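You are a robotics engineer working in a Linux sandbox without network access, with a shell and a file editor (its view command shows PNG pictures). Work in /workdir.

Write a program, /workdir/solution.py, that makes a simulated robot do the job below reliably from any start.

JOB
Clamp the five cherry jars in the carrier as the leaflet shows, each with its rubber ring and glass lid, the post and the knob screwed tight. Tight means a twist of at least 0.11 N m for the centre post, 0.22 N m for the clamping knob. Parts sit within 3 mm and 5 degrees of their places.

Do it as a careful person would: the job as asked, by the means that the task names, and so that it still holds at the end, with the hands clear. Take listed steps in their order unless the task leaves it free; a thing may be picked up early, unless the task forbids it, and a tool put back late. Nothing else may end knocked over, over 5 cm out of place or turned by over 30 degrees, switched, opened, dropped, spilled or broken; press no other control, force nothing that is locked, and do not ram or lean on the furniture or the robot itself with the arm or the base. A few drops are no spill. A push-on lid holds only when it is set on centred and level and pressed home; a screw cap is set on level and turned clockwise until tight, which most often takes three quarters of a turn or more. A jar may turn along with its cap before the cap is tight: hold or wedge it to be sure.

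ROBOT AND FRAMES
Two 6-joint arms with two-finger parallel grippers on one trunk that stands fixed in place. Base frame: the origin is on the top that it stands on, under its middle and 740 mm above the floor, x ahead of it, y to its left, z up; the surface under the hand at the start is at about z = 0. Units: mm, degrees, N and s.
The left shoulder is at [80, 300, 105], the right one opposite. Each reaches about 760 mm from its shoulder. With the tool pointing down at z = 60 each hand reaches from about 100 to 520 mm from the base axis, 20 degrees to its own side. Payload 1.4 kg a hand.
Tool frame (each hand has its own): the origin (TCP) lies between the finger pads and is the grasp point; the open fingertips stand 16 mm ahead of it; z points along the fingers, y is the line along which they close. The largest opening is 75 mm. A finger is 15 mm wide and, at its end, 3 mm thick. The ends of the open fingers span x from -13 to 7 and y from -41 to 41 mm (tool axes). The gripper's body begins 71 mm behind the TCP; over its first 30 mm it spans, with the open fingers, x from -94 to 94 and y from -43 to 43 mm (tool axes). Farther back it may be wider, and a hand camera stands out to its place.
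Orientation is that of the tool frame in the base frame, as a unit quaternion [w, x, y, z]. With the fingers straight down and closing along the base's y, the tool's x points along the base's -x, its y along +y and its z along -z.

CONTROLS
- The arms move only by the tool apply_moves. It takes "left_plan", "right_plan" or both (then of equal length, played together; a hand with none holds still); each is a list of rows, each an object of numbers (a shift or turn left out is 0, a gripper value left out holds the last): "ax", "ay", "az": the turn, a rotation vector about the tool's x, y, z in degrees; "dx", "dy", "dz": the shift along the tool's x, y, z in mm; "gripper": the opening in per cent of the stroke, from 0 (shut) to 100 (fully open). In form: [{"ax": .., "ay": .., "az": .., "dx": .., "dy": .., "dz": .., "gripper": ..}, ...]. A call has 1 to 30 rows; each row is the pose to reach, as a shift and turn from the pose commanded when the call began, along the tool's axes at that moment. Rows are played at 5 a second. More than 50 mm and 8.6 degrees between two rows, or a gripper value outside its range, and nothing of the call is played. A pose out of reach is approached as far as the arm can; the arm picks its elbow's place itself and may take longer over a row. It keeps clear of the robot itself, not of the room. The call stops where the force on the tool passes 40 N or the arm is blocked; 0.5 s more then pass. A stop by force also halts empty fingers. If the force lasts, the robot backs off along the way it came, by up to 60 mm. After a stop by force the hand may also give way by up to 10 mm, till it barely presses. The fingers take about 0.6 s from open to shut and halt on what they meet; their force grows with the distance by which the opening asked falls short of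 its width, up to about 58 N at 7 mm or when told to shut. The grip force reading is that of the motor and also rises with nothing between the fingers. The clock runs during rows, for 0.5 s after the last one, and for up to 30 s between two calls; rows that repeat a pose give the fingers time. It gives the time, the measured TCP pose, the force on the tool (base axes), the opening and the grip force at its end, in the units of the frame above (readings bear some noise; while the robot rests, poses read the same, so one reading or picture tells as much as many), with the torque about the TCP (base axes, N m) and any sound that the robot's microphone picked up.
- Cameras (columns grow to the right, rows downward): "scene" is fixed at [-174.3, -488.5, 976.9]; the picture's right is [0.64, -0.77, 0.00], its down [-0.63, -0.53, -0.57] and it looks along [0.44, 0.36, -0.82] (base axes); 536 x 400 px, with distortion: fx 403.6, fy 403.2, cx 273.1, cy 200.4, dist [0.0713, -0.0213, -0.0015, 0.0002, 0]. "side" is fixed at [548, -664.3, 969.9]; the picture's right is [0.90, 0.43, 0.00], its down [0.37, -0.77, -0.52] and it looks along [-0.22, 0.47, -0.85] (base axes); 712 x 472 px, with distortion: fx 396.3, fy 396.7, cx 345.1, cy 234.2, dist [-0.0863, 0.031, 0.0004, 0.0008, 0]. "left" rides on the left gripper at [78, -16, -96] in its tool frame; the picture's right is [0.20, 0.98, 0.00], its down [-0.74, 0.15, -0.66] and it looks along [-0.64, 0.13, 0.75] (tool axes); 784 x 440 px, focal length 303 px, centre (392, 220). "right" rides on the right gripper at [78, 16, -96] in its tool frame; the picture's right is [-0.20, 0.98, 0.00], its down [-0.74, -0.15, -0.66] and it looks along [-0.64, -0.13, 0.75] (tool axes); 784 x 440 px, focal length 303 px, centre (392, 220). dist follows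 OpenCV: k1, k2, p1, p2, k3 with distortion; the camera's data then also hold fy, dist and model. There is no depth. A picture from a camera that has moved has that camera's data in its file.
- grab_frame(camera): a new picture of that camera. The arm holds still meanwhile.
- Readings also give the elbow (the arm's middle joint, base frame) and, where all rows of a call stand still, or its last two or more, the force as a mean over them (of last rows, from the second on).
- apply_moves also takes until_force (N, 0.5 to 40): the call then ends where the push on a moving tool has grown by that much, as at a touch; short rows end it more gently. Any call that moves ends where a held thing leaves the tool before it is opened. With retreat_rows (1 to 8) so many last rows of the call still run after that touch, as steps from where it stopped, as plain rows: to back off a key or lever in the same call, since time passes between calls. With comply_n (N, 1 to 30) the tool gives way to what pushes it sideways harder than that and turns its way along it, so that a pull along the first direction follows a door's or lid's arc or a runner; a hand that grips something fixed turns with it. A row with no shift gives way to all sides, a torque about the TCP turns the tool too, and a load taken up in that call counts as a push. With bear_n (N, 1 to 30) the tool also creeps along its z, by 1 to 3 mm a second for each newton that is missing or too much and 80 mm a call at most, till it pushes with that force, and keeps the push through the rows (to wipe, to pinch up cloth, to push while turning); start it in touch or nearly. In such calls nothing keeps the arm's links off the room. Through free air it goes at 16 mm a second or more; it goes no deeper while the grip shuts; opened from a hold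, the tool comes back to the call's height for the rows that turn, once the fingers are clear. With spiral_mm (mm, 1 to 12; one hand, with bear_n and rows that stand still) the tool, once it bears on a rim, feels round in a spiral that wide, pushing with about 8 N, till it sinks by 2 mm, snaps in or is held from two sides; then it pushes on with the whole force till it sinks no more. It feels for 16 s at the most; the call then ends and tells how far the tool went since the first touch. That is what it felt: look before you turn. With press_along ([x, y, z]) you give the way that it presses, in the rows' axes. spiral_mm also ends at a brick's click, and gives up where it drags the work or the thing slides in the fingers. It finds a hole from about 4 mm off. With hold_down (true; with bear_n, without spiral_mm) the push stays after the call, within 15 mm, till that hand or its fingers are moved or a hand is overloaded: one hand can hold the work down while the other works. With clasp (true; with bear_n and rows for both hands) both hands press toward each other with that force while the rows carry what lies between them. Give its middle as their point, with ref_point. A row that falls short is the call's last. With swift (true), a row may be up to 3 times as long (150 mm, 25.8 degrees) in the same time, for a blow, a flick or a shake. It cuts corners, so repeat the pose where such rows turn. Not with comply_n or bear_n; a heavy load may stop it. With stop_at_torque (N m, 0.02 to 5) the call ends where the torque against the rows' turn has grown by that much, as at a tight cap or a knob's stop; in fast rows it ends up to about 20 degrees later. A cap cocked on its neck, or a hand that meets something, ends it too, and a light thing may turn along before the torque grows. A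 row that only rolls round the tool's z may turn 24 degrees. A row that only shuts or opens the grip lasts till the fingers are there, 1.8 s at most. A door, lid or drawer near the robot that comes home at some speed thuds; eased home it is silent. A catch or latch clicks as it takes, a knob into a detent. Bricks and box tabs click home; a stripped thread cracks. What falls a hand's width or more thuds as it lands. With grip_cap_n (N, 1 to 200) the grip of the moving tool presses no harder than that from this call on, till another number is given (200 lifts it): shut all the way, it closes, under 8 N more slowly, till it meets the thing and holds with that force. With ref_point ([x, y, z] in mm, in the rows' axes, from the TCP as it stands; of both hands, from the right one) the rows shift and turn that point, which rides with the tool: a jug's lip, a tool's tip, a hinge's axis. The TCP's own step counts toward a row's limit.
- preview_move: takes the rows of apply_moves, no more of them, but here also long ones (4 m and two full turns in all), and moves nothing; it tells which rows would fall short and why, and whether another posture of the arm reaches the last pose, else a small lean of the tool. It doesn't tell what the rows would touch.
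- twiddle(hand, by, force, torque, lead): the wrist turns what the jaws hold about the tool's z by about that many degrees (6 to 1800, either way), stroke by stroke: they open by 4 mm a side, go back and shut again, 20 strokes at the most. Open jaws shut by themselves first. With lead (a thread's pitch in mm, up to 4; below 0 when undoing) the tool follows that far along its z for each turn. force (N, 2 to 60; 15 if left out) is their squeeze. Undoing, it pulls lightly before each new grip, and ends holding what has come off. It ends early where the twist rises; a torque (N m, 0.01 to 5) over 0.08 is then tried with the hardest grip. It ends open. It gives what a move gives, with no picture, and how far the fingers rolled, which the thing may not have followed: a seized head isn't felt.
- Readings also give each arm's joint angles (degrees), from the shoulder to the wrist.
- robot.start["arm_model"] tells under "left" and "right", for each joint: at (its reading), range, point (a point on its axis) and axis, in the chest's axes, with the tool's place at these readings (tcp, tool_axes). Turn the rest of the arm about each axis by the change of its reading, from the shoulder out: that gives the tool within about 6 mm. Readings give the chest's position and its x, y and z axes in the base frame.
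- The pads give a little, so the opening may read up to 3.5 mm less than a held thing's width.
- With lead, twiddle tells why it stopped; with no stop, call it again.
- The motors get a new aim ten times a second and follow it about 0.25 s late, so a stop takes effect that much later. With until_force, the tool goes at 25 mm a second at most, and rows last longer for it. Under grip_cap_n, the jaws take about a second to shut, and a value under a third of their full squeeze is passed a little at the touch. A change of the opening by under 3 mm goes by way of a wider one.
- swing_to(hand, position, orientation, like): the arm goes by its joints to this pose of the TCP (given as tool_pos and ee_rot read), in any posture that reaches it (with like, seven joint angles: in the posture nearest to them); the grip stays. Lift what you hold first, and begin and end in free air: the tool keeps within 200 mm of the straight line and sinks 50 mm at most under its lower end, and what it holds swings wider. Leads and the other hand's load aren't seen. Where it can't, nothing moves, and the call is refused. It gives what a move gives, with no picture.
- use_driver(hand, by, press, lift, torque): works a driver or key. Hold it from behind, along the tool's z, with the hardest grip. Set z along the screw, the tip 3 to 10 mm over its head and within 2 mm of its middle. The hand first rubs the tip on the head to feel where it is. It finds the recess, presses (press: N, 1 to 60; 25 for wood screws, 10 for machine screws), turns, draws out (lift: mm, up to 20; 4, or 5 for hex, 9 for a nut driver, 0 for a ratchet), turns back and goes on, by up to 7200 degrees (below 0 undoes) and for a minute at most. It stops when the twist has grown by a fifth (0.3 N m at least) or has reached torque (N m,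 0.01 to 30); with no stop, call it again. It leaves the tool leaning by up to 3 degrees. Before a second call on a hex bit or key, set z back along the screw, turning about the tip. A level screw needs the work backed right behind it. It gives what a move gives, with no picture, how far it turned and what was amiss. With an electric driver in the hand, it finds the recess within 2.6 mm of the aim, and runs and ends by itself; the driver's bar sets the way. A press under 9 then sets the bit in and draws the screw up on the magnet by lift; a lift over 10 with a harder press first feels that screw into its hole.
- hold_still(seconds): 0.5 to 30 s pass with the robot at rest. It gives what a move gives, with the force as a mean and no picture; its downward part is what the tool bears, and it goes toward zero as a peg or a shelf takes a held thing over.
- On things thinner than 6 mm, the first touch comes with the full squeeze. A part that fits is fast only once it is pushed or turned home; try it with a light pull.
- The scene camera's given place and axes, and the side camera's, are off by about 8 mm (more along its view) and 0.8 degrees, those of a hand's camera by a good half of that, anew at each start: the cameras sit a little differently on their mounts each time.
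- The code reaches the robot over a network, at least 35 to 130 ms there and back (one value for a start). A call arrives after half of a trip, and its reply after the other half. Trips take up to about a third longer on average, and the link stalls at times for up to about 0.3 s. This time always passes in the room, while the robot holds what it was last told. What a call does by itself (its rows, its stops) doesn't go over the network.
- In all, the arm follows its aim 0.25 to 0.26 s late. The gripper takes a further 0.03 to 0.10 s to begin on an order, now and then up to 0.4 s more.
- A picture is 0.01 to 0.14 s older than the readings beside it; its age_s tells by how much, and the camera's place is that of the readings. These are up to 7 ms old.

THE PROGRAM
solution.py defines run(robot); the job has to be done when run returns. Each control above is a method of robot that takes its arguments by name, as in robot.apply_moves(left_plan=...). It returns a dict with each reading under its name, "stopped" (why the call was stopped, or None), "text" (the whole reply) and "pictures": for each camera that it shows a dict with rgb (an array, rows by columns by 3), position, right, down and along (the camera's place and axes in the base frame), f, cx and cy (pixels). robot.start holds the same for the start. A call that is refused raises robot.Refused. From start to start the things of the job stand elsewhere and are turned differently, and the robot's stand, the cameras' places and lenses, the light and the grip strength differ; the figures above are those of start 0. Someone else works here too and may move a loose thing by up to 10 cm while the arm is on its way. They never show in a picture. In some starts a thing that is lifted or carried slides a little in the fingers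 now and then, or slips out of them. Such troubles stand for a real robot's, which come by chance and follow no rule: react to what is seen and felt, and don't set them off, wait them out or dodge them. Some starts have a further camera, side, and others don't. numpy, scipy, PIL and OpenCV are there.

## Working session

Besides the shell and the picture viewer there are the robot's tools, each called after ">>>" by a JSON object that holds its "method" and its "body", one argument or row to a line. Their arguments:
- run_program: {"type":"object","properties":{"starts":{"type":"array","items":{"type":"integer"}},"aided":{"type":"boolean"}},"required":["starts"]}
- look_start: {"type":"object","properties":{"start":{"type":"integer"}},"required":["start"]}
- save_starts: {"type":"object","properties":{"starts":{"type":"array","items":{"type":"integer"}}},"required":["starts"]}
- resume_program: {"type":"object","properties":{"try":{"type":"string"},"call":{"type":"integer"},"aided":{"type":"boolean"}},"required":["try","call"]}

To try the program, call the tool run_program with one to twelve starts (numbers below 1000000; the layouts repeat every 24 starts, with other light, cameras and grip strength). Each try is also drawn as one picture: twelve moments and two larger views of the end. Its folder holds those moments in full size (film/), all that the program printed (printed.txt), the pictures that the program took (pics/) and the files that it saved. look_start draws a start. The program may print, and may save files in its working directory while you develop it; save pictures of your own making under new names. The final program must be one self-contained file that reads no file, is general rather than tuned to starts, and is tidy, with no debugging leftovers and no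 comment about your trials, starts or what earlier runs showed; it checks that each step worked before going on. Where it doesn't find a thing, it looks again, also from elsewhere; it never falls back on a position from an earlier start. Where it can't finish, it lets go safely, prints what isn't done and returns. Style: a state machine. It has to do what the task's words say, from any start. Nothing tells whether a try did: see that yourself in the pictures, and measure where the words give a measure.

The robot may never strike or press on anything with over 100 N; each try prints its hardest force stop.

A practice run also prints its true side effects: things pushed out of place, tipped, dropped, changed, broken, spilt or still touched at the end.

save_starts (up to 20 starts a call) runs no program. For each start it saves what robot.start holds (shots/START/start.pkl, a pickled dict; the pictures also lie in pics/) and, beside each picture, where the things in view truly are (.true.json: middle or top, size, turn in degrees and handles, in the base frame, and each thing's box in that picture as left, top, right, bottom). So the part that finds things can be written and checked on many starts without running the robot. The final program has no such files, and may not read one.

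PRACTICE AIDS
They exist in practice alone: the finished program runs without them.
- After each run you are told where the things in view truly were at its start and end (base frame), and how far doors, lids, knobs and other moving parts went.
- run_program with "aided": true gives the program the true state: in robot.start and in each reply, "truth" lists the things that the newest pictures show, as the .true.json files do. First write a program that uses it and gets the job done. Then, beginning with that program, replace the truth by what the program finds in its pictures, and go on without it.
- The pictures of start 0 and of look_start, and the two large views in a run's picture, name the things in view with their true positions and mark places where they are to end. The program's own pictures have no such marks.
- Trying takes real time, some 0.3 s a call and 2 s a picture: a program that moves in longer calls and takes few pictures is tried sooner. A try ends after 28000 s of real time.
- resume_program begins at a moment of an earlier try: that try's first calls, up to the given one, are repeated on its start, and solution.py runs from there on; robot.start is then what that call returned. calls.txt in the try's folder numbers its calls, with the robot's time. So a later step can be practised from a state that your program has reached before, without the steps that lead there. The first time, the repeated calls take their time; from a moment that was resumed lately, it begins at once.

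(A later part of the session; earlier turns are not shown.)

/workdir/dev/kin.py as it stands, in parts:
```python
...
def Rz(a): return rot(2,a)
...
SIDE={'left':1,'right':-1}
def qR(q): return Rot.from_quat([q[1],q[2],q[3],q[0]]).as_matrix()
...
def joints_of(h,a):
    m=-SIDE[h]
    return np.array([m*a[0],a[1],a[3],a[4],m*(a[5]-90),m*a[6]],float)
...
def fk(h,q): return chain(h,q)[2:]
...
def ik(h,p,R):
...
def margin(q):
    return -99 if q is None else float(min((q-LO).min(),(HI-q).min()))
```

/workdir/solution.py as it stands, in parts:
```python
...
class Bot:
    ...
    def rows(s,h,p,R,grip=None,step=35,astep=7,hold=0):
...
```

```bash
cd /workdir && cat > dev/bot0.py <<'E'
import pickle
CAMP={'left':np.array([78.,-16,-96]),'right':np.array([78.,16,-96])}
def camR(h):
    m=SIDE[h]
    a=-CAMP[h]+[0,0,4.6]; 
    a=np.array([-0.642,0.131*m,0.755]); a/=np.linalg.norm(a)
    r=np.array([0.2*m,0.98,0]); r-=a*(a@r); r/=np.linalg.norm(r)
    return np.array([r,np.cross(a,r),a]).T
class Bot:
    def __init__(s,robot):
        s.r=robot; s.st=robot.start; s.log=[]; s.cmd={h:s.pose(h) for h in SIDE}; s.moves=[]
    def pose(s,h): return np.array(s.st[h+'_tool_pos'],float), qR(s.st[h+'_ee_rot'])
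    def q(s,h): return joints_of(h,s.st[h+'_joint angles'])
    def path(s,h,poses,grip=None,**kw):
        for i in range(0,len(poses),30):
            p0,R0=s.cmd[h]; rows=[]
            for p,R in poses[i:i+30]:
                d=R0.T@(p-p0); rv=Rot.from_matrix(R0.T@R).as_rotvec(degrees=True)
                r={k:float(v) for k,v in zip(('dx','dy','dz','ax','ay','az'),np.r_[d,rv])}
                if grip is not None: r['gripper']=grip
                rows.append(r)
            s.st=s.r.apply_moves(**{h+'_plan':rows},**kw)
            s.cmd[h]=(np.array(p,float),R)
            s.moves.append((h,s.cmd[h],{k:v for k,v in s.st.items() if k not in('pictures','truth')}))
            extra=[l for l in s.st['text'].split('\n') if not l.startswith(('time','left_','right_','chest','left joints','right joints'))]
            if extra: print('   !',extra)
    def line(s,h,p,R,grip=None,step=35,astep=7,hold=0,**kw):
        p0,R0=s.cmd[h]; p=np.array(p,float)
        rv=Rot.from_matrix(R0.T@R).as_rotvec()
        n=int(max(1,np.ceil(np.linalg.norm(p-p0)/step),np.ceil(np.degrees(np.linalg.norm(rv))/astep)))
        s.path(h,[(p0+(p-p0)*i/n,R0@Rot.from_rotvec(rv*i/n).as_matrix()) for i in list(range(1,n+1))+[n]*hold],grip,**kw)
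    def joint(s,h,q,grip=None,hold=2):
        q0=ik(h,*s.cmd[h]); 
        for n in range(1,200):
            ps=[fk(h,q0+(q-q0)*i/n) for i in range(n+1)]
            if all(np.linalg.norm(a[0]-b[0])<45 and Rot.from_matrix(a[1].T@b[1]).magnitude()<0.14 for a,b in zip(ps,ps[1:])): break
        s.path(h,ps[1:]+[ps[-1]]*hold,grip)
        print('joint',h,np.round(q,1),'err',np.round(s.q(h)-q,1),'pos err',np.round(s.pose(h)[0]-s.cmd[h][0],1),'t',s.st['time'])
    def snap(s,cam,name=None):
        r=s.r.grab_frame(camera=cam)
        s.log.append((name,cam,r,{k:v for k,v in s.st.items() if k!='pictures'}))
        return r
    def save(s):
        pickle.dump(s.log,open('log.pkl','wb')); pickle.dump(s.moves,open('moves.pkl','wb'))
def view_pose(h,target,d,az,el,roll,px=(392,130)):
    a=-np.array([np.cos(np.radians(el))*np.cos(np.radians(az)),np.cos(np.radians(el))*np.sin(np.radians(az)),np.sin(np.radians(el))])
    r=np.array([np.sin(np.radians(az)),-np.cos(np.radians(az)),0])
    Rv=np.array([r,np.cross(a,r),a]).T@Rz(roll)
    v=np.array([px[0]-392,px[1]-220,303.2]); v/=np.linalg.norm(v)
    Rc=Rv@Rot.align_vectors([[0,0,1]],[v])[0].as_matrix()
    R=Rc@camR(h).T
    return np.array(target,float)-a*d-R@CAMP[h],R
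E
cat > tmp/plan1.py <<'E'
exec(open('dev/kin.py').read()); exec(open('dev/bot0.py').read())
import json
np.set_printoptions(precision=1,suppress=True,linewidth=150)
th=json.load(open('shots/0/pics/000_scene.true.json'))['things']
obs=[(t['centre'][0],t['centre'][1],max(t['size'][:2])/2,t['foot_top_z'][1]) for t in th]+[(428,-485,35,160),(491,-333,80,26),(372,-271,15,12),(525,-225,20,30),(-80,0,60,900),(60,300,70,200),(60,-300,70,200)]
HP=np.array([[x,y,z] for x,y,z in [(0,40,16),(0,-40,16),(0,0,16),(-20,55,-25),(-20,-55,-25),(-40,80,-60),(-40,-80,-60),(0,80,-60),(0,-80,-60),(-94,50,-71),(-94,-50,-71),(0,0,-71),(94,20,-80),(94,-20,-80),(40,0,-80),(-94,0,-71),(-44,0,-166),(-100,0,-240)]],float)
def clear(h,q):
    p,R=fk(h,q); X=HP@R.T+p
    c=X[:,2].min()
    for x,y,r,z in obs:
        if z==200 and y*SIDE[h]>0: z=110
        c=min(c,np.maximum(np.hypot(X[:,0]-x,X[:,1]-y)-r,X[:,2]-z).min())
    n=np.array([-0.92,0.03,0.38]); dl=np.maximum((X-[566,-37,0])@n,np.abs(X[:,1]+37)-220)
    return min(c,dl.min())
def pathok(h,a,b): return min(clear(h,a+(b-a)*t) for t in np.linspace(0,1,25))>22
rng=np.random.default_rng(0)
def views(h,name,target,ds,els,n,px=(392,120),azs=(-180,180)):
    c=[]
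    for i in range(4000):
        d=rng.uniform(*ds); az=rng.uniform(*azs); el=rng.uniform(*els); roll=rng.choice([rng.uniform(-180,180),0])
        q=ik(h,*view_pose(h,target,d,az,el,roll,px))
        if margin(q)>4 and abs(q[4])<60 and clear(h,q)>24 and fk(h,q)[0][1]*SIDE[h]>-120: c.append((d,az,el,q))
    out=[]
    if not c: print('none',name); return out
    c.sort(key=lambda v:v[0]); c=c[:max(n*8,len(c)//3)]
    def dv(v): return np.array([np.cos(np.radians(v[2]))*np.cos(np.radians(v[1])),np.cos(np.radians(v[2]))*np.sin(np.radians(v[1])),np.sin(np.radians(v[2]))])
    sel=[c[0]]
    while len(sel)<n: sel.append(max(c,key=lambda v:min(np.linalg.norm(dv(v)-dv(u)) for u in sel)))
    print(name,[np.round(v[:3]) for v in sel])
    return [(name,v[3]) for v in sel]
plan={'right':[],'left':[]}
R=plan['right']
R+=views('right','leaf',[585,-140,50],(130,220),(25,50),1,azs=(165,195),px=(392,140))
R+=views('right','leaf',[587,60,50],(130,250),(25,50),1,azs=(175,215),px=(392,140))
R+=views('right','leaf',[622,-140,140],(130,220),(10,35),1,azs=(170,190))
R+=views('right','leaf',[655,-140,220],(130,220),(0,35),1,azs=(170,190))
R+=views('right','leaf',[622,60,140],(130,280),(10,35),1,azs=(175,215))
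R+=views('right','leaf',[655,60,220],(130,280),(0,35),1,azs=(175,215))
R+=views('right','carrier',[302,-48,10],(130,260),(25,90),4,px=(392,150))
R+=views('right','knob',[525,-225,12],(100,220),(15,90),3)
R+=views('right','star',[491,-333,12],(130,240),(15,90),4,px=(392,140))
R+=views('right','washer',[372,-271,5],(100,220),(15,90),3)
R+=views('right','post',[428,-485,80],(130,260),(5,70),4,px=(392,150))
R+=views('right','lid',[275,-353,7],(100,220),(10,90),3)
L=plan['left']
L+=views('left','jar',[366,282,45],(110,220),(10,90),4)
L+=views('left','ring',[501,234,18],(100,220),(10,90),4)
L+=views('left','carrier',[302,-48,10],(130,280),(25,90),2,px=(392,150))
out={}
for h in plan:
    q=np.array([0,24.7,75,80,0,0.]); seq=[]
    home=np.array([0,0,60,60,0,0.])
    for name,t in plan[h]+[(None,np.array([SIDE[h]*20.,0,60,70,0,0]))]:
        if not pathok(h,q,t):
            up=lambda v: np.array([v[0],0,50,60,v[4],v[5]])
            best=None
            for i in range(600):
                a=q+rng.normal(0,1,6)*[10,15,15,15,15,20]-[0,8,8,0,0,0]; b=t+rng.normal(0,1,6)*[10,15,15,15,15,20]-[0,8,8,0,0,0]
                if margin(a)>4 and margin(b)>4 and pathok(h,q,a) and pathok(h,b,t) and pathok(h,a,b): best=(a,b); break
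            if best is None: print('skip',name); continue
            seq+=[(None,np.round(v,1).tolist()) for v in best]
        seq.append((name,np.round(t,1).tolist())); q=t
    out[h]=seq
open('solution.py','w').write(open('dev/kin.py').read()+open('dev/bot0.py').read()+f'''
PLAN={out!r}
def run(robot):
    b=Bot(robot)
    for h in PLAN:
        for name,q in PLAN[h]:
            b.joint(h,np.array(q),hold=3 if name else 0)
            if name: b.snap(h,name)
    b.save()
''')
E
time python3 tmp/plan1.py
```

```text
leaf [array([165., 169.,  27.])]
leaf [array([165., 202.,  46.])]
leaf [array([156., 174.,  12.])]
leaf [array([153., 175.,   7.])]
leaf [array([142., 214.,  24.])]
leaf [array([144., 214.,  19.])]
carrier [array([168., 104.,  62.]), array([198., -78.,  29.]), array([ 198., -159.,   28.]), array([ 192., -121.,   67.])]
knob [array([167., 139.,  28.]), array([ 185., -111.,   24.]), array([182., -58.,  85.])]
star [array([ 168., -143.,   61.]), array([186.,  92.,  28.]), array([183.,  47.,  70.]), array([181., 160.,  34.])]
washer [array([142., 167.,  19.]), array([173., -42.,  66.]), array([166.,  89.,  25.])]
post [array([198.,  83.,   5.]), array([ 214., -141.,   18.]), array([210., 147.,  24.]), array([224., 179.,   7.])]
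lid [array([151., 159.,  40.]), array([163.,  15.,  52.]), array([ 163., -115.,   32.])]
jar [array([180., 131.,  61.]), array([ 197., -109.,   25.]), array([195., -55.,  62.]), array([ 196., -166.,   33.])]
ring [array([141.,  86.,  26.]), array([ 171., -116.,   11.]), array([157., -32.,  74.]), array([ 159., -178.,   39.])]
carrier [array([ 168., -117.,   60.]), array([200.,  57.,  25.])]
real	0m18.164s
user	0m18.209s
sys	0m0.081s
```

>>> {"method": "run_program", "body": {
  "starts": [0]
}}

```text
start 0: the program ran to its end; ended at 222 s after 125 calls; force stops 2, the hardest at 47 N; side effects: none; picture: runs/004_start0/film.png
truly, at the start (base frame, mm): jar carrier middle [302.0, -48.0, 11.0], turned -80.0 degrees; cherry jar middle [366.0, 282.0, 38.0], turned 0.0 degrees; rubber ring middle [513.0, 394.0, 18.0], turned 176.0 degrees; glass lid middle [184.0, -499.0, 7.0], turned 73.0 degrees; cherry jar middle [248.0, 194.0, 38.0], turned 130.0 degrees; rubber ring middle [507.0, 314.0, 18.0], turned 176.0 degrees; glass lid middle [162.0, -372.0, 7.0], turned -24.0 degrees; cherry jar middle [692.0, 243.0, 38.0], turned -174.0 degrees; rubber ring middle [501.0, 234.0, 18.0], turned 176.0 degrees; glass lid middle [648.0, -426.0, 7.0], turned 36.0 degrees; cherry jar middle [180.0, 327.0, 38.0], turned -131.0 degrees; rubber ring middle [496.0, 154.0, 18.0], turned 176.0 degrees; glass lid middle [150.0, -226.0, 7.0], turned 71.0 degrees; cherry jar middle [196.0, 428.0, 38.0], turned 43.0 degrees; rubber ring middle [490.0, 75.0, 18.0], turned 176.0 degrees; glass lid middle [275.0, -353.0, 7.0], turned -73.0 degrees
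truly, at the end (base frame, mm): jar carrier middle [302.0, -48.0, 11.0], turned -80.0 degrees; cherry jar middle [366.0, 282.0, 38.0], turned 0.0 degrees; rubber ring middle [513.0, 394.0, 18.0], turned 176.0 degrees; glass lid middle [184.0, -499.0, 7.0], turned 73.0 degrees; cherry jar middle [248.0, 194.0, 38.0], turned 130.0 degrees; rubber ring middle [507.0, 314.0, 18.0], turned 176.0 degrees; glass lid middle [162.0, -372.0, 7.0], turned -24.0 degrees; cherry jar middle [692.0, 243.0, 38.0], turned -174.0 degrees; rubber ring middle [501.0, 234.0, 18.0], turned 176.0 degrees; glass lid middle [648.0, -426.0, 7.0], turned 36.0 degrees; cherry jar middle [180.0, 327.0, 38.0], turned -131.0 degrees; rubber ring middle [496.0, 154.0, 18.0], turned 176.0 degrees; glass lid middle [150.0, -226.0, 7.0], turned 71.0 degrees; cherry jar middle [196.0, 428.0, 38.0], turned 43.0 degrees; rubber ring middle [490.0, 75.0, 18.0], turned 176.0 degrees; glass lid middle [275.0, -353.0, 7.0], turned -73.0 degrees
 pos err [ 0.  -0.6  1.1] t 178.1
   ! ['stops so far: 2, the hardest at 47 N']
joint left [ -31.5    6.    68.    76.4  -47.1 -101.7] err [ 0.1 -0.6  0.6  0.   0.9  1. ] pos err [-3.3  0.3 -1.3] t 183.9
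   ! ['stops so far: 2, the hardest at 47 N']
joint left [-29.4  40.8  72.1  72.2 -56.5 -84.7] err [-0.3 -1.2  1.  -0.3  0.6  0.3] pos err [-3.5 -2.3  3.4] t 186.4
   ! ['stops so far: 2, the hardest at 47 N']
joint left [-30.5  34.   54.2  78.6 -68.1 -55.5] err [ 0.   0.  -0.7  0.3  0.9  0.1] pos err [-0.3 -1.3  1. ] t 187.9
   ! ['stops so far: 2, the hardest at 47 N']
joint left [  6.8   2.7  67.9  48.4  18.3 -91.7] err [ 0.5  0.4 -0.8  1.1  0.8  0.6] pos err [-1.4  1.5 -0.8] t 191.8
   ! ['stops so far: 2, the hardest at 47 N']
joint left [   3.6   33.4   77.5   70.3   10.  -110.7] err [-0.1 -0.6  0.5  0.2  0.3  0.4] pos err [-2.6 -1.6  2.8] t 194.8
   ! ['stops so far: 2, the hardest at 47 N']
joint left [  5.   15.4  50.9  62.4   0.9 -97.3] err [ 0.4 -0.1  0.4  0.4  1.2  0. ] pos err [-1.8 -0.3 -2. ] t 197.0
   ! ['stops so far: 2, the hardest at 47 N']
joint left [ -2.9  11.3  85.9  46.8  -5.9 -66.5] err [ 0.1 -0.7  0.8  0.3  0.9  0. ] pos err [-4.4 -2.  -0.5] t 198.8
   ! ['stops so far: 2, the hardest at 47 N']
joint left [-11.   21.7  92.6  38.1  -6.1   0.1] err [ 0.  -0.5  0.2  0.4  0.5  0.1] pos err [-2.6 -0.9  1.6] t 201.9
   ! ['stops so far: 2, the hardest at 47 N']
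joint left [ -8.9  11.8  78.3  54.9 -14.5   2. ] err [-0.3 -0.6  0.8  0.1  0.6 -0.2] pos err [-3.7 -3.6 -1.3] t 203.5
   ! ['stops so far: 2, the hardest at 47 N']
joint left [-60.9  14.8  72.9  77.1 -40.1 -95.2] err [-0.5 -0.3 -0.9  1.2  0.6  0.1] pos err [-5.3 -0.5  4.6] t 205.8
   ! ['stops so far: 2, the hardest at 47 N']
joint left [ -50.1   33.4   75.2   72.    -1.6 -101.2] err [-0.3 -0.9  0.3  0.5  0.   0.7] pos err [-3.9  1.4  4.8] t 208.2
   ! ['stops so far: 2, the hardest at 47 N']
joint left [-42.5   6.5  52.2  76.3  12.8 -61. ] err [ 0.1  0.  -0.5  0.6  0.3  0.1] pos err [-1.3  1.6  1.1] t 210.6
   ! ['stops so far: 2, the hardest at 47 N']
joint left [-21.3  10.6  72.1  56.8  51.3  95.4] err [-0.1 -0.3  0.   0.8  0.2  0. ] pos err [-3.9 -0.3  0.7] t 215.2
   ! ['stops so far: 2, the hardest at 47 N']
joint left [-38.2  25.3  88.7  62.2  36.7  95.3] err [-0.7 -1.   0.5 -0.1  0.5 -0.4] pos err [-5.9 -3.1  4.6] t 217.5
   ! ['stops so far: 2, the hardest at 47 N']
joint left [20.  0. 60. 70.  0.  0.] err [ 0.1  0.3 -0.5  0.4  1.   0.7] pos err [ 0.8 -1.5  0. ] t 222.4
```

```bash
cd /workdir && grep -n -B1 -A2 -i -E "stopped|reach|blocked" runs/004_start0/printed.txt | grep -v "stops so far: ., the hardest at 47 N'\]$" | cut -c1-330 | head -30; cat > dev/viz.py <<'E'
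import cv2, numpy as np, pickle
def sheet(ims,cols,out,scale=1):
    ims=[cv2.resize(i,None,fx=scale,fy=scale,interpolation=cv2.INTER_CUBIC) if scale!=1 else i for i in ims]
    H=max(i.shape[0] for i in ims);W=max(i.shape[1] for i in ims)
    ims=[cv2.copyMakeBorder(i,0,H-i.shape[0],0,W-i.shape[1],cv2.BORDER_CONSTANT) for i in ims]
    while len(ims)%cols: ims.append(np.zeros_like(ims[0]))
    cv2.imwrite(out,np.vstack([np.hstack(ims[i:i+cols]) for i in range(0,len(ims),cols)])[:,:,::-1])
def lab(im,t):
    im=np.ascontiguousarray(im).copy(); cv2.putText(im,str(t),(4,16),0,0.55,(255,255,0),2); return im
E
python3 -c "
import sys; sys.path.insert(0,'dev')
from viz import *
L=pickle.load(open('runs/004_start0/log.pkl','rb'))
print([(i,l[0]) for i,l in enumerate(L)])
sheet([lab(l[2]['pictures'][l[1]]['rgb'][::-1,::-1],i) for i,l in enumerate(L) if l[0]=='leaf'],2,'tmp/a.png')
"
```

```text
4-joint right [ 51.7  68.4  31.9  48.4  45.5 -82. ] err [ 0.1  0.5 -1.6  0.8  0.2 -0.1] pos err [0.4 1.1 3.5] t 9.5
5:   ! ['right hand out of reach, approached as far as the arm can: row 5 (row 5: the arm would meet the other arm; short by 13.0 mm and 2.0 degrees)']
6-joint right [  65.2   59.    13.6    5.8   37.2 -101.1] err [-8.7  5.7 12.4 32.3  7.5  7.2] pos err [  83.   -76.8 -240.1] t 11.1
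7-joint right [ 8.7  8.1 66.3 24.7 28.9  1.2] err [  4.6  28.6 -50.3  37.1  21.2 -18.5] pos err [ -0.9 -18.1  -8.2] t 14.7
8-joint right [23.4 30.  67.9 30.5 23.6  6. ] err [-6.3 -1.   7.2 19.3 16.  -5.2] pos err [ -73.1 -131.6  -49.9] t 17.3
9:   ! ['right hand out of reach, approached as far as the arm can: row 8 (row 8: the arm is stretched; short by 31.0 mm and 5.0 degrees)']
10-joint right [20.8 14.2 47.2  0.4 20.6 16.9] err [  1.1  29.  -28.6  42.2  15.1 -18.1] pos err [  92.6   -7.6 -232.9] t 19.5
11-joint right [28.5 31.8 31.4 34.8 19.6  0.3] err [-4.9  2.8 24.2 25.2 15.2 -2.4] pos err [ -51.  -120.2 -239.6] t 21.2
12-joint right [22.3 40.3 36.9 45.1 23.6  2.7] err [ -9.1 -13.3  48.9  13.5  18.5  -4.5] pos err [-175.  -186.1 -161. ] t 23.2
13:   ! ["right hand out of reach, approached as far as the arm can: row 7 (row 7: the arm can't take that pose from this posture; short by 41.0 mm and 6.0 degrees)"]
14-joint right [23.8 23.7 18.4 39.3 54.8 -1.9] err [ -1.7  21.4   1.   28.6  10.2 -11.6] pos err [  57.9  -10.2 -222. ] t 25.2
15:   ! ['stops so far: 1, the hardest at 47 N', 'stopped in row 16 (right hand): the force on the tool passed its limit at 47 N (the readings are from after the stop); the commanded pose is now the measured one']
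16-joint right [  41.6   47.    55.8   12.2   50.3 -101.8] err [ -5.8 -20.5  59.2  19.5  11.3  31.6] pos err [-183.8 -221.2 -165.7] t 29.3
17:   ! ['stops so far: 2, the hardest at 47 N', 'stopped in row 4 (right hand): the force on the tool passed its limit at 44 N (the readings are from after the stop); the commanded pose is now the measured one']
18-joint right [ 47.   52.1  52.5  17.5  33.1 -80.6] err [ -7.4 -23.3  61.3  16.5  32.7  11.9] pos err [-163.1 -296.5  -83.8] t 30.5
20-joint right [ 45.   57.1  32.6  24.4  32.4 -90.1] err [ -7.5 -28.5  73.   -0.1  33.8   0.1] pos err [-134.8 -268.7 -116.3] t 32.1
22-joint right [ 39.1  15.5 101.3  63.3   0.2 103.8] err [  3.6   2.    7.9  23.8  34.3 -40.4] pos err [ -64.  -170.6   13.4] t 36.2
24-joint right [ 50.4  12.9  96.9  56.7 -25.6  76.2] err [ -7.3   4.6  12.6  30.4  59.3 -13. ] pos err [  25.3 -271.8  -59. ] t 37.0
26-joint right [ 46.  -33.5  81.1  26.8 -37.6 -85.7] err [ 29.   49.7 -12.6  59.9  39.8  32.2] pos err [  10.   100.7 -393.1] t 41.6
28-joint right [ 29.5   3.7 114.6  51.1 -31.1 -81.5] err [ 44.3  -3.5 -14.2  36.2  27.2  39.2] pos err [-178.3   -5.6   78.7] t 42.9
30-joint right [  29.5    9.8  104.    67.2  -15.5 -102.1] err [44.3 -9.6 -3.5 20.1 11.6 59.8] pos err [-200.2   33.9   72. ] t 43.8
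32-joint right [ 69.4 -51.6 117.    8.8  11.1   9.6] err [  7.3  53.7 -20.7  78.7  -9.7 -46.1] pos err [ -31.9  -19.2 -290.9] t 44.7
34-joint right [ 59.   -8.9 129.1  31.4  20.5  21.4] err [ -31.6  -15.4   13.4  -11.9   35.2 -137.4] pos err [ 114.9 -253.8  127.6] t 47.1
36-joint right [ 49.1  31.1  75.3  78.8   0.9 -21.1] err [-21.2 -55.2  67.6 -59.7  55.7 -94.8] pos err [  63.6 -270.3  110.9] t 47.9
--
44-joint right [39.1 21.7 87.9 30.9  0.6 35.2] err [ -5.5 -34.7  37.2  -5.9  16.2 -82.6] pos err [ -40.4 -207.6   25.6] t 56.1
46-joint right [ -3.9  28.9  78.   67.2 -28.  -83.4] err [ 25.9   3.4 -52.4  14.2  52.6 -23.6] pos err [ 66.3  69.5 278.5] t 58.6
48-joint right [ -5.8  28.5  85.1  52.3 -41.6 -80.8] err [ 24.9   7.9 -64.7  26.7  53.5 -29.4] pos err [ 66.   66.6 276.9] t 59.6
50-joint right [ -8.1   6.5  80.4  65.7 -47.2 -51.2] err [ 47.6  -3.8 -22.9  15.4  61.9 -22.7] pos err [-55.1 109.3 120.8] t 61.2
52-joint right [ 13.7  19.3  80.9  82.5  36.1 -85.5] err [ 23.8 -20.6   8.9 -41.2  38.  -28.8] pos err [ -1.7 113.4 209.8] t 64.0
[(0, 'leaf'), (1, 'leaf'), (2, 'leaf'), (3, 'leaf'), (4, 'leaf'), (5, 'leaf'), (6, 'carrier'), (7, 'carrier'), (8, 'carrier'), (9, 'carrier'), (10, 'knob'), (11, 'knob'), (12, 'knob'), (13, 'star'), (14, 'star'), (15, 'star'), (16, 'star'), (17, 'washer'), (18, 'washer'), (19, 'washer'), (20, 'post'), (21, 'post'), (22, 'post'), (23, 'post'), (24, 'lid'), (25, 'lid'), (26, 'lid'), (27, 'jar'), (28, 'jar'), (29, 'jar'), (30, 'jar'), (31, 'ring'), (32, 'ring'), (33, 'ring'), (34, 'ring'), (35, 'carrier'), (36, 'carrier')]
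```

View /workdir/tmp/a.png

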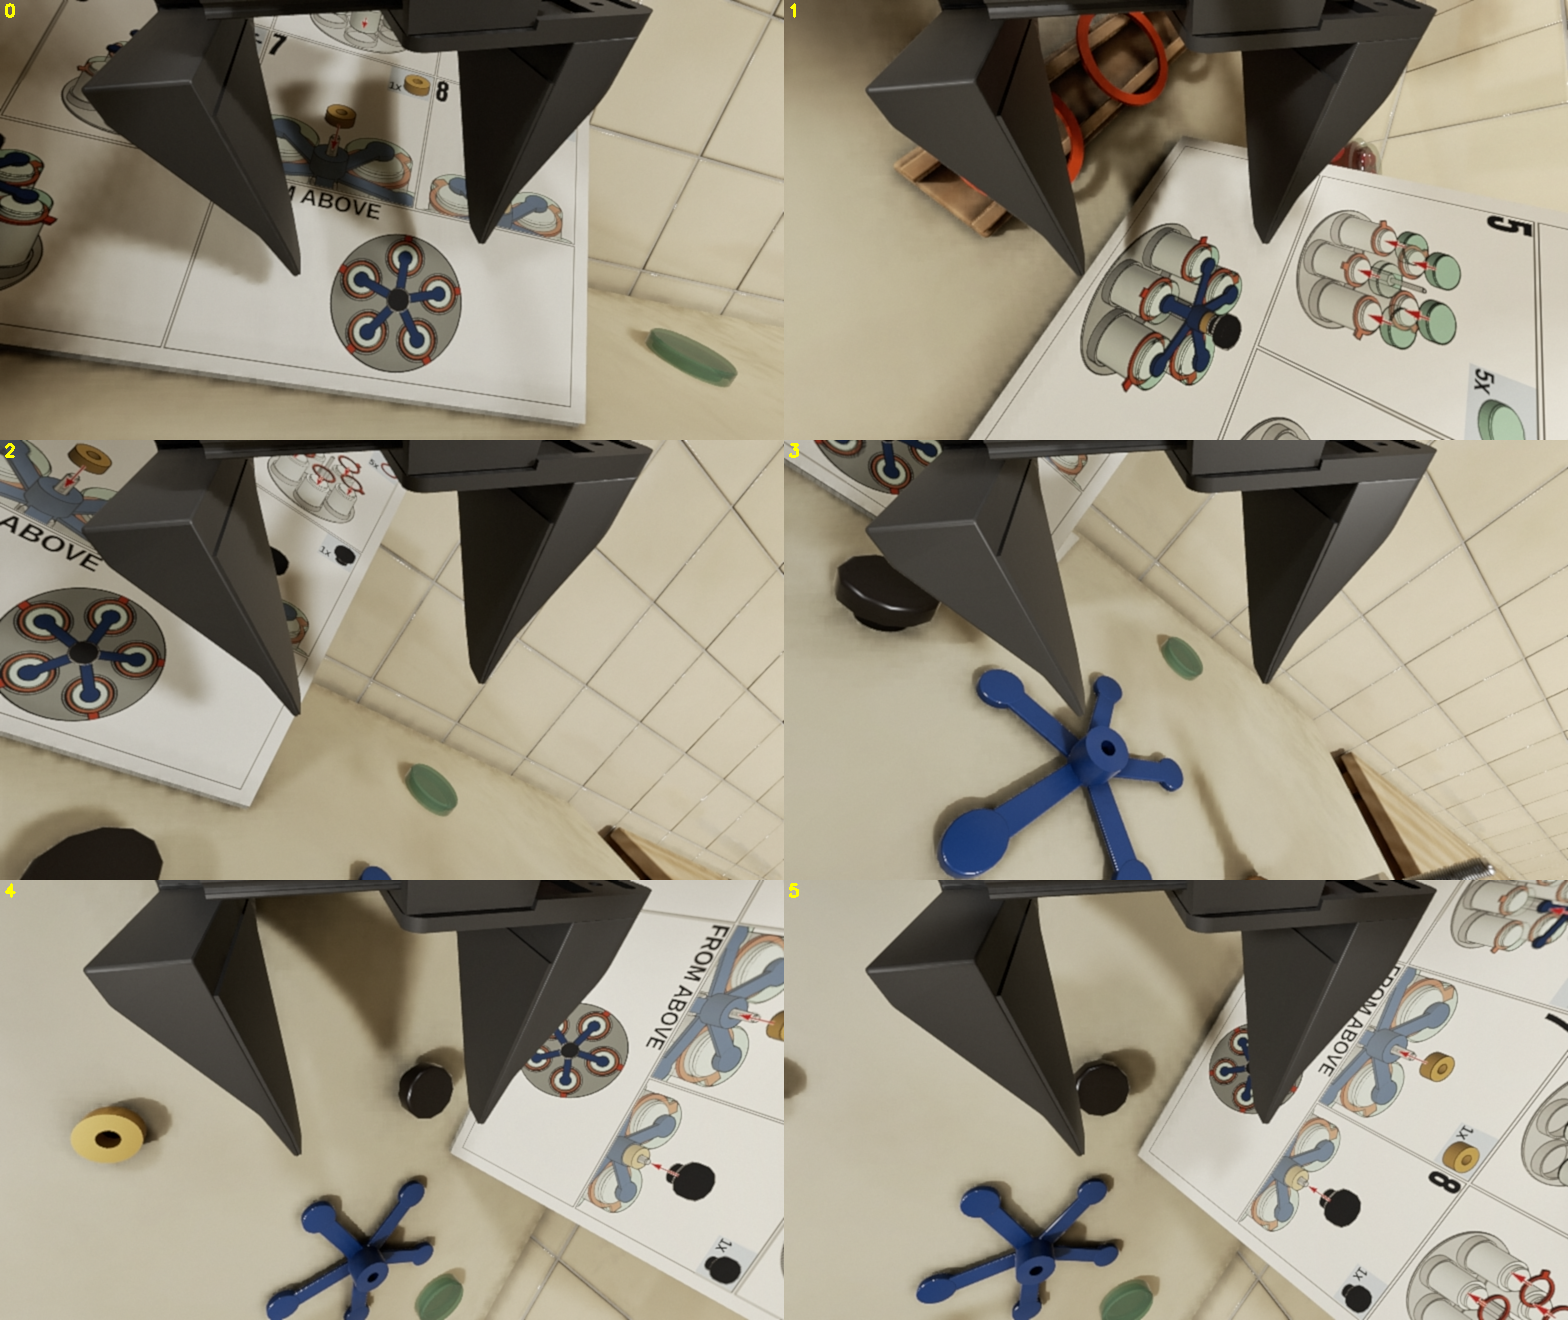

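```bash
cd /workdir && python3 - <<'E'
import re
s=open('dev/bot0.py').read()
s=s.replace("            if extra: print('   !',extra)\n","            extra=[l for l in extra if not l.startswith('stops so far')]\n            if extra: print('   !',extra)\n            if s.st['stopped'] or 'out of reach' in s.st['text']:\n                s.cmd[h]=s.pose(h); return False\n        return True\n")
open('dev/bot0.py','w').write(s)
s=open('tmp/plan1.py').read()
s=s.replace("plan={'right':[],'left':[]}","plan={'left':[],'right':[]}")
s=re.sub(r"L\+=views.*\n","",s)
s=s.replace("R+=views('right','leaf',[585,-140,50],(130,220),(25,50),1,azs=(165,195),px=(392,140))\n","").replace("R+=views('right','leaf',[587,60,50],(130,250),(25,50),1,azs=(175,215),px=(392,140))\n","")
s=s.replace("np.array([SIDE[h]*20.,0,60,70,0,0])","np.array([SIDE[h]*40.,0,60,70,0,0])")
open('tmp/plan1.py','w').write(s)
E
python3 tmp/plan1.py >/dev/null; python3 -c "
import sys; sys.path.insert(0,'dev')
from viz import *
L=pickle.load(open('runs/004_start0/log.pkl','rb'))
im=lambda i:L[i][2]['pictures'][L[i][1]]['rgb']
sheet([lab(im(i)[20:230,262:522],i) for i in range(27,35)],4,'tmp/a.png',1.9)
sheet([im(1)[::-1,::-1][190:440,280:740][::-1].transpose(1,0,2)[::-1,::-1],im(0)[::-1,::-1][80:390,260:580]],2,'tmp/b.png',2.2)
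"
```

```text
(no output)
```

View /workdir/tmp/a.png

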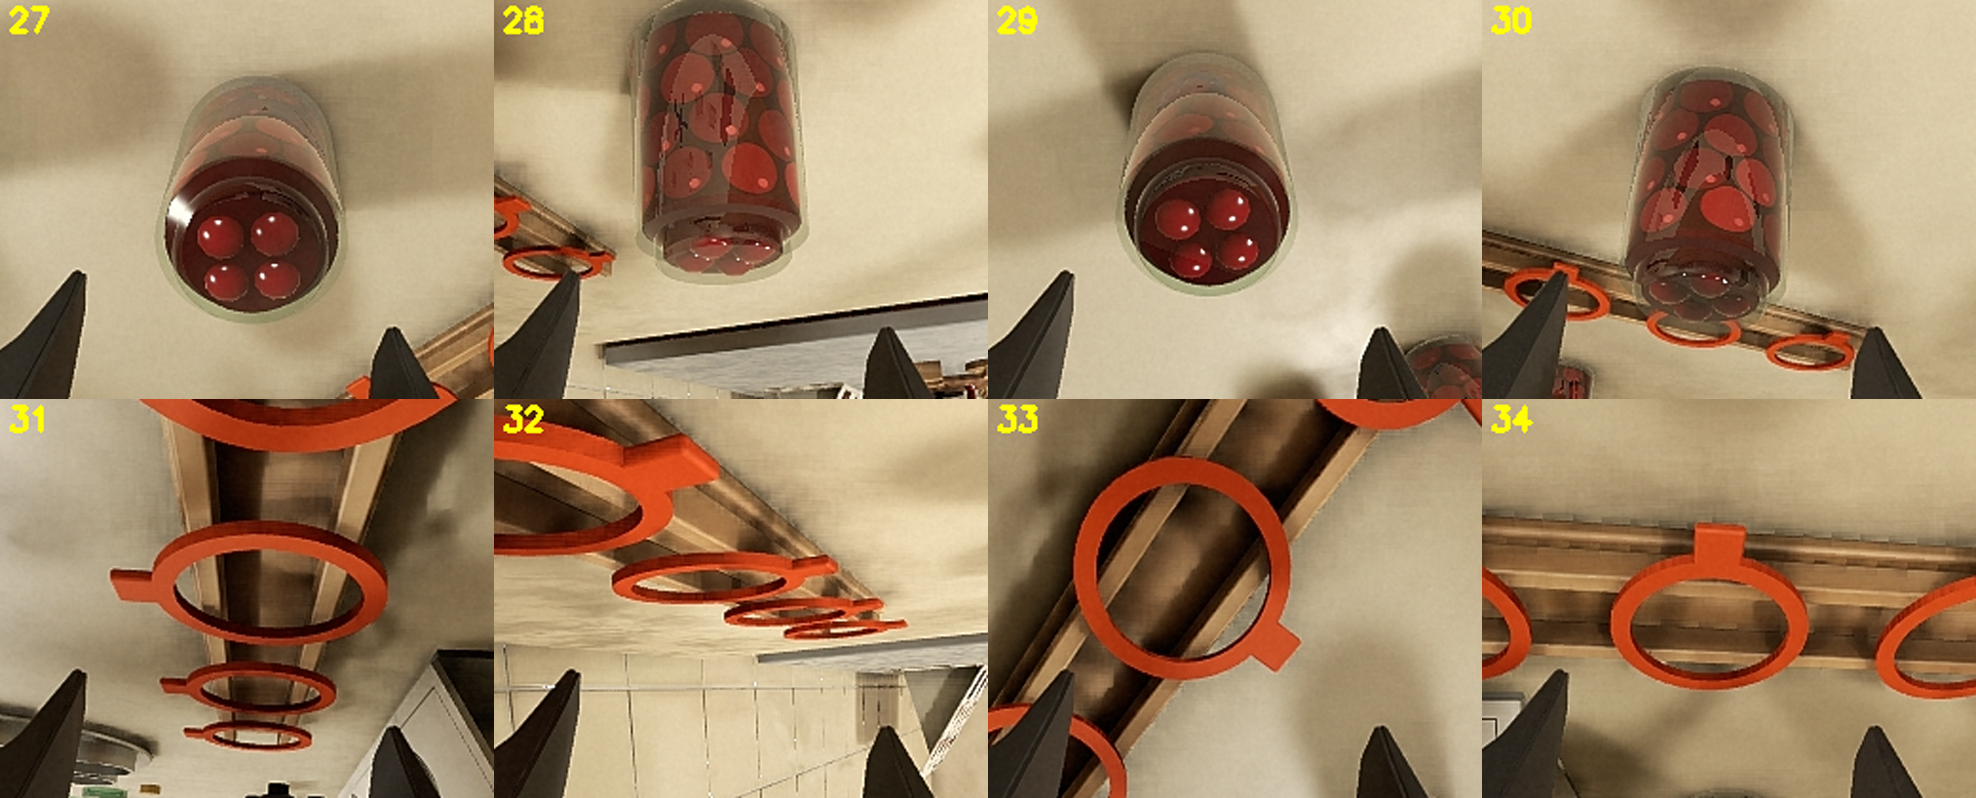

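View /workdir/tmp/b.png

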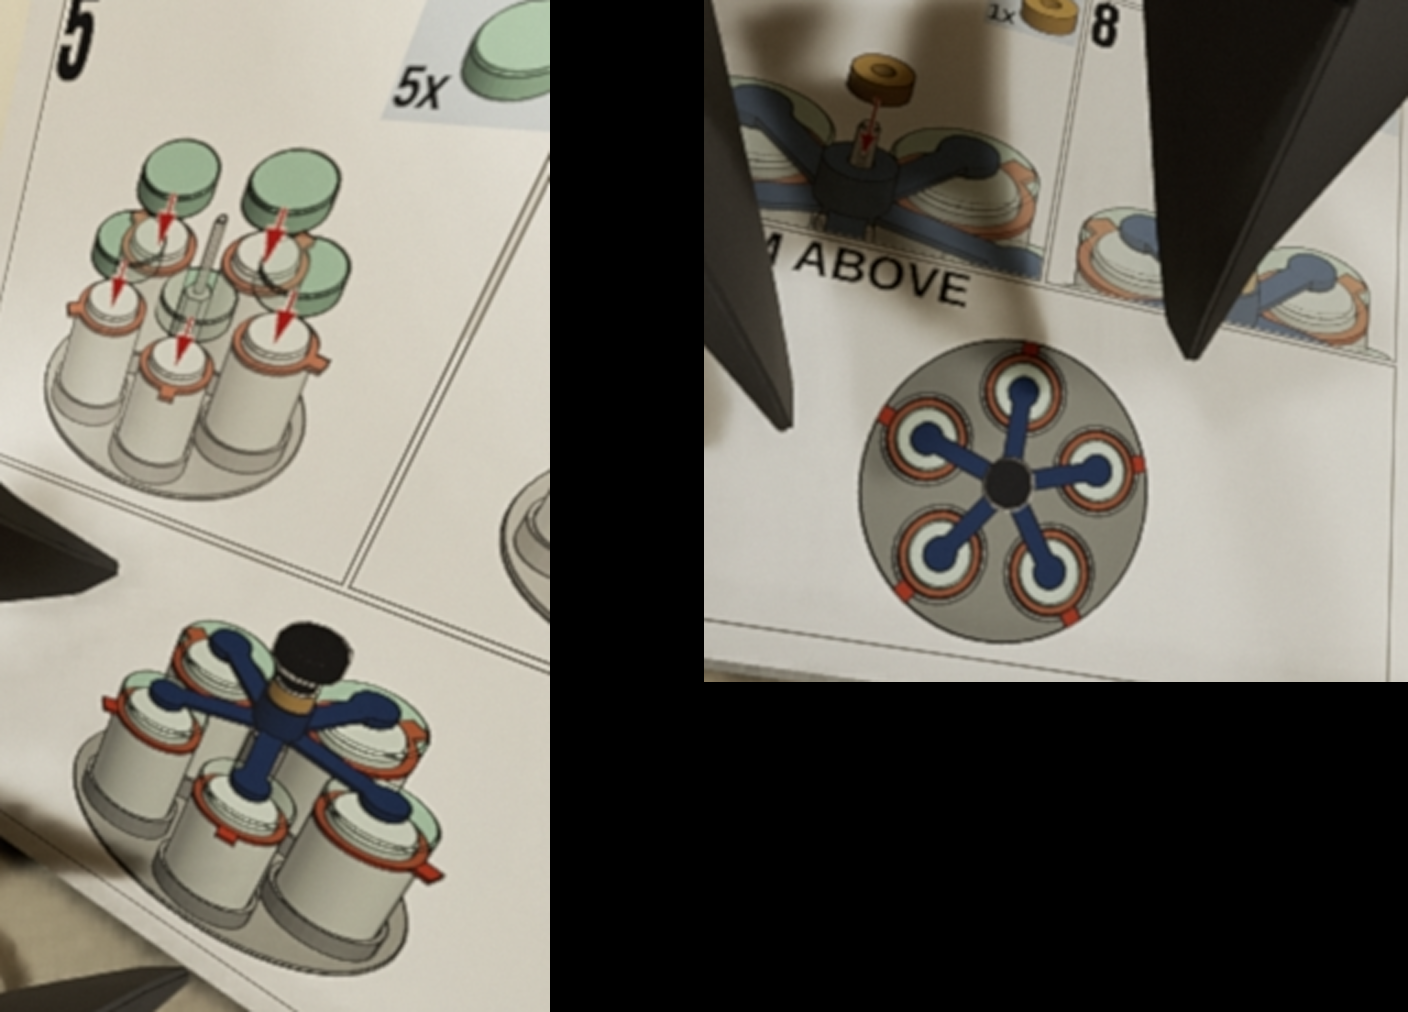

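>>> {"method": "run_program", "body": {
  "starts": [0],
  "aided": true
}}

```text
start 0: the program ran to its end; ended at 171 s after 86 calls; force stops 1, the hardest at 40 N; side effects: none; picture: runs/005_start0/film.png
truly, at the start (base frame, mm): jar carrier middle [302.0, -48.0, 11.0], turned -80.0 degrees; cherry jar middle [366.0, 282.0, 38.0], turned 0.0 degrees; rubber ring middle [513.0, 394.0, 18.0], turned 176.0 degrees; glass lid middle [184.0, -499.0, 7.0], turned 73.0 degrees; cherry jar middle [248.0, 194.0, 38.0], turned 130.0 degrees; rubber ring middle [507.0, 314.0, 18.0], turned 176.0 degrees; glass lid middle [162.0, -372.0, 7.0], turned -24.0 degrees; cherry jar middle [692.0, 243.0, 38.0], turned -174.0 degrees; rubber ring middle [501.0, 234.0, 18.0], turned 176.0 degrees; glass lid middle [648.0, -426.0, 7.0], turned 36.0 degrees; cherry jar middle [180.0, 327.0, 38.0], turned -131.0 degrees; rubber ring middle [496.0, 154.0, 18.0], turned 176.0 degrees; glass lid middle [150.0, -226.0, 7.0], turned 71.0 degrees; cherry jar middle [196.0, 428.0, 38.0], turned 43.0 degrees; rubber ring middle [490.0, 75.0, 18.0], turned 176.0 degrees; glass lid middle [275.0, -353.0, 7.0], turned -73.0 degrees
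truly, at the end (base frame, mm): jar carrier middle [302.0, -48.0, 11.0], turned -80.0 degrees; cherry jar middle [366.0, 282.0, 38.0], turned 0.0 degrees; rubber ring middle [513.0, 394.0, 18.0], turned 176.0 degrees; glass lid middle [184.0, -499.0, 7.0], turned 73.0 degrees; cherry jar middle [248.0, 194.0, 38.0], turned 130.0 degrees; rubber ring middle [507.0, 314.0, 18.0], turned 176.0 degrees; glass lid middle [162.0, -372.0, 7.0], turned -24.0 degrees; cherry jar middle [692.0, 243.0, 38.0], turned -174.0 degrees; rubber ring middle [501.0, 234.0, 18.0], turned 176.0 degrees; glass lid middle [648.0, -426.0, 7.0], turned 36.0 degrees; cherry jar middle [180.0, 327.0, 38.0], turned -131.0 degrees; rubber ring middle [496.0, 154.0, 18.0], turned 176.0 degrees; glass lid middle [150.0, -226.0, 7.0], turned 71.0 degrees; cherry jar middle [196.0, 428.0, 38.0], turned 43.0 degrees; rubber ring middle [490.0, 75.0, 18.0], turned 176.0 degrees; glass lid middle [275.0, -353.0, 7.0], turned -73.0 degrees
 81.   -45.4 -111.6] err [-0.1 -0.4  0.2 -0.4 -0.1  0.2] pos err [ 0.5 -0.1  1.8] t 107.9
joint right [  -7.8   11.7  110.4   63.5  -36.  -110.9] err [ 0.1 -0.3  0.7 -0.6 -0.7 -0.4] pos err [-0.4  2.5 -0.5] t 109.8
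joint right [  13.4   -3.4  117.7   53.6  -36.7 -109.6] err [-0.1 -0.4  0.7 -0.7 -0.5  0.2] pos err [-0.6  0.5 -0.1] t 111.3
joint right [  4.8 -12.  112.5  55.6 -23.8  71.5] err [-0.2 -0.3  0.4 -0.5 -0.7 -0.5] pos err [-0.7  0.6  0.5] t 116.7
joint right [  0.8   9.6 104.8  69.6   6.1 111.8] err [-0.1 -0.6  0.4 -0.5 -0.6 -0.5] pos err [0.1 1.4 1.3] t 119.7
joint right [ -7.9 -13.1 133.5  11.6  34.1  15.2] err [-0.3 -0.5  0.3  0.5 -0.9  0.7] pos err [-2.   0.9 -1. ] t 123.5
joint right [ -6.3 -18.3 130.4  34.9  10.3  40.3] err [-0.3 -0.2  0.4 -0.7 -0.2  0. ] pos err [ 0.6 -1.3 -0.4] t 125.2
joint right [-53.   -2.3  75.1  83.  -65.2 -94.7] err [-0.8 -0.2  0.9  0.1 -0.3 -0.9] pos err [-2.7 -2.4 -3.1] t 129.0
joint right [ -50.4   21.1   81.2   77.5  -43.8 -101.2] err [-0.4 -0.5  0.8 -0.3 -1.1 -0.3] pos err [-0.7  0.7  1. ] t 131.2
joint right [-53.6  -2.   58.   66.2 -52.1 -93.8] err [-1.   0.   0.7 -0.2 -0.7 -0.1] pos err [-2.5 -4.  -2.5] t 133.4
joint right [10.  -4.1 67.  49.9 47.3 87.8] err [-0.5 -0.8  0.8  0.  -0.8  0. ] pos err [-2.9 -1.6 -0.6] t 138.6
joint right [  2.   22.4  82.9  77.5  50.1 112.1] err [ 0.  -0.9  1.2 -1.1 -0.7 -0.2] pos err [-1.2  1.5 -1.4] t 141.5
joint right [-30.8  -2.3 103.   50.2  -9.5 -28.1] err [-0.4 -0.4  0.9 -0.5 -0.3  0.3] pos err [-2.2 -0.1 -2.2] t 146.2
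joint right [-14.   -8.2 127.1  57.5  16.   65.5] err [-0.4 -0.2  0.4 -0.7 -1.1 -0.6] pos err [ 1.1  1.4 -1. ] t 149.8
joint right [  7.6 -14.2 113.8  63.1   9.   75.5] err [-0.6 -0.7  0.3 -0.1 -0.5 -0.6] pos err [-1.2 -1.4  1.7] t 151.2
joint right [ -36.7  -35.9  133.1   51.3  -57.7 -110.9] err [-0.6 -0.2  0.2  0.4 -0.4 -0.3] pos err [-1.8 -0.6 -0.7] t 156.8
joint right [ -41.   -11.1  133.7   63.5  -41.9 -110.5] err [-0.2 -0.3  0.7 -0.4 -0.9  0. ] pos err [-0.   2.6 -0.5] t 159.1
joint right [ -42.8   -5.3  102.7   66.   -69.2 -109.5] err [-0.5 -0.2  0.9  0.9 -0.5 -1.4] pos err [-3.4  0.7 -2.6] t 160.8
joint right [  -5.3  -26.   135.4   77.8   16.5 -100.5] err [-0.1 -0.2  0.  -0.5 -1.  -0.1] pos err [ 1.5  2.3 -1.6] t 163.9
joint right [   4.6    1.3  118.    75.3    4.1 -110.4] err [ 0.3 -0.6  0.1 -0.3 -0.4  0.7] pos err [0.9 2.  1.6] t 165.9
joint right [-40.   0.  60.  70.   0.   0.] err [-0.9 -0.6  1.  -0.2 -1.  -0.3] pos err [-3.4 -1.1 -1.5] t 171.1
```

```bash
cd /workdir && grep -n -A1 "!" runs/005_start0/printed.txt | cut -c1-300; python3 -c "
import sys; sys.path.insert(0,'dev')
from viz import *
L=pickle.load(open('runs/005_start0/log.pkl','rb'))
print([(i,l[0]) for i,l in enumerate(L)])
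im=lambda i:L[i][2]['pictures'][L[i][1]]['rgb']
sheet([lab(im(i)[::-1,::-1],i) for i in range(0,8)],2,'tmp/a.png',0.95)
sheet([lab(im(i)[::-1,::-1][270:370,332:452],i) for i in (8,9,10,15,16,17,22,23,24)],3,'tmp/b.png',4)
sheet([lab(im(i)[::-1,::-1][160:420,252:532],i) for i in (11,12,13,14,18,19,20,21)],4,'tmp/c.png',1.75)
"
```

```text
13:   ! ['stopped in row 2 (right hand): the force on the tool passed its limit at 40 N (the readings are from after the stop); the commanded pose is now the measured one']
14-joint right [36.2 13.4 81.8 46.1 -6.8 43.9] err [   9.5   51.   -57.2  -20.2   35.1 -125.1] pos err [0. 0. 0.] t 29.8
[(0, 'leaf'), (1, 'leaf'), (2, 'leaf'), (3, 'leaf'), (4, 'carrier'), (5, 'carrier'), (6, 'carrier'), (7, 'carrier'), (8, 'knob'), (9, 'knob'), (10, 'knob'), (11, 'star'), (12, 'star'), (13, 'star'), (14, 'star'), (15, 'washer'), (16, 'washer'), (17, 'washer'), (18, 'post'), (19, 'post'), (20, 'post'), (21, 'post'), (22, 'lid'), (23, 'lid'), (24, 'lid')]
```

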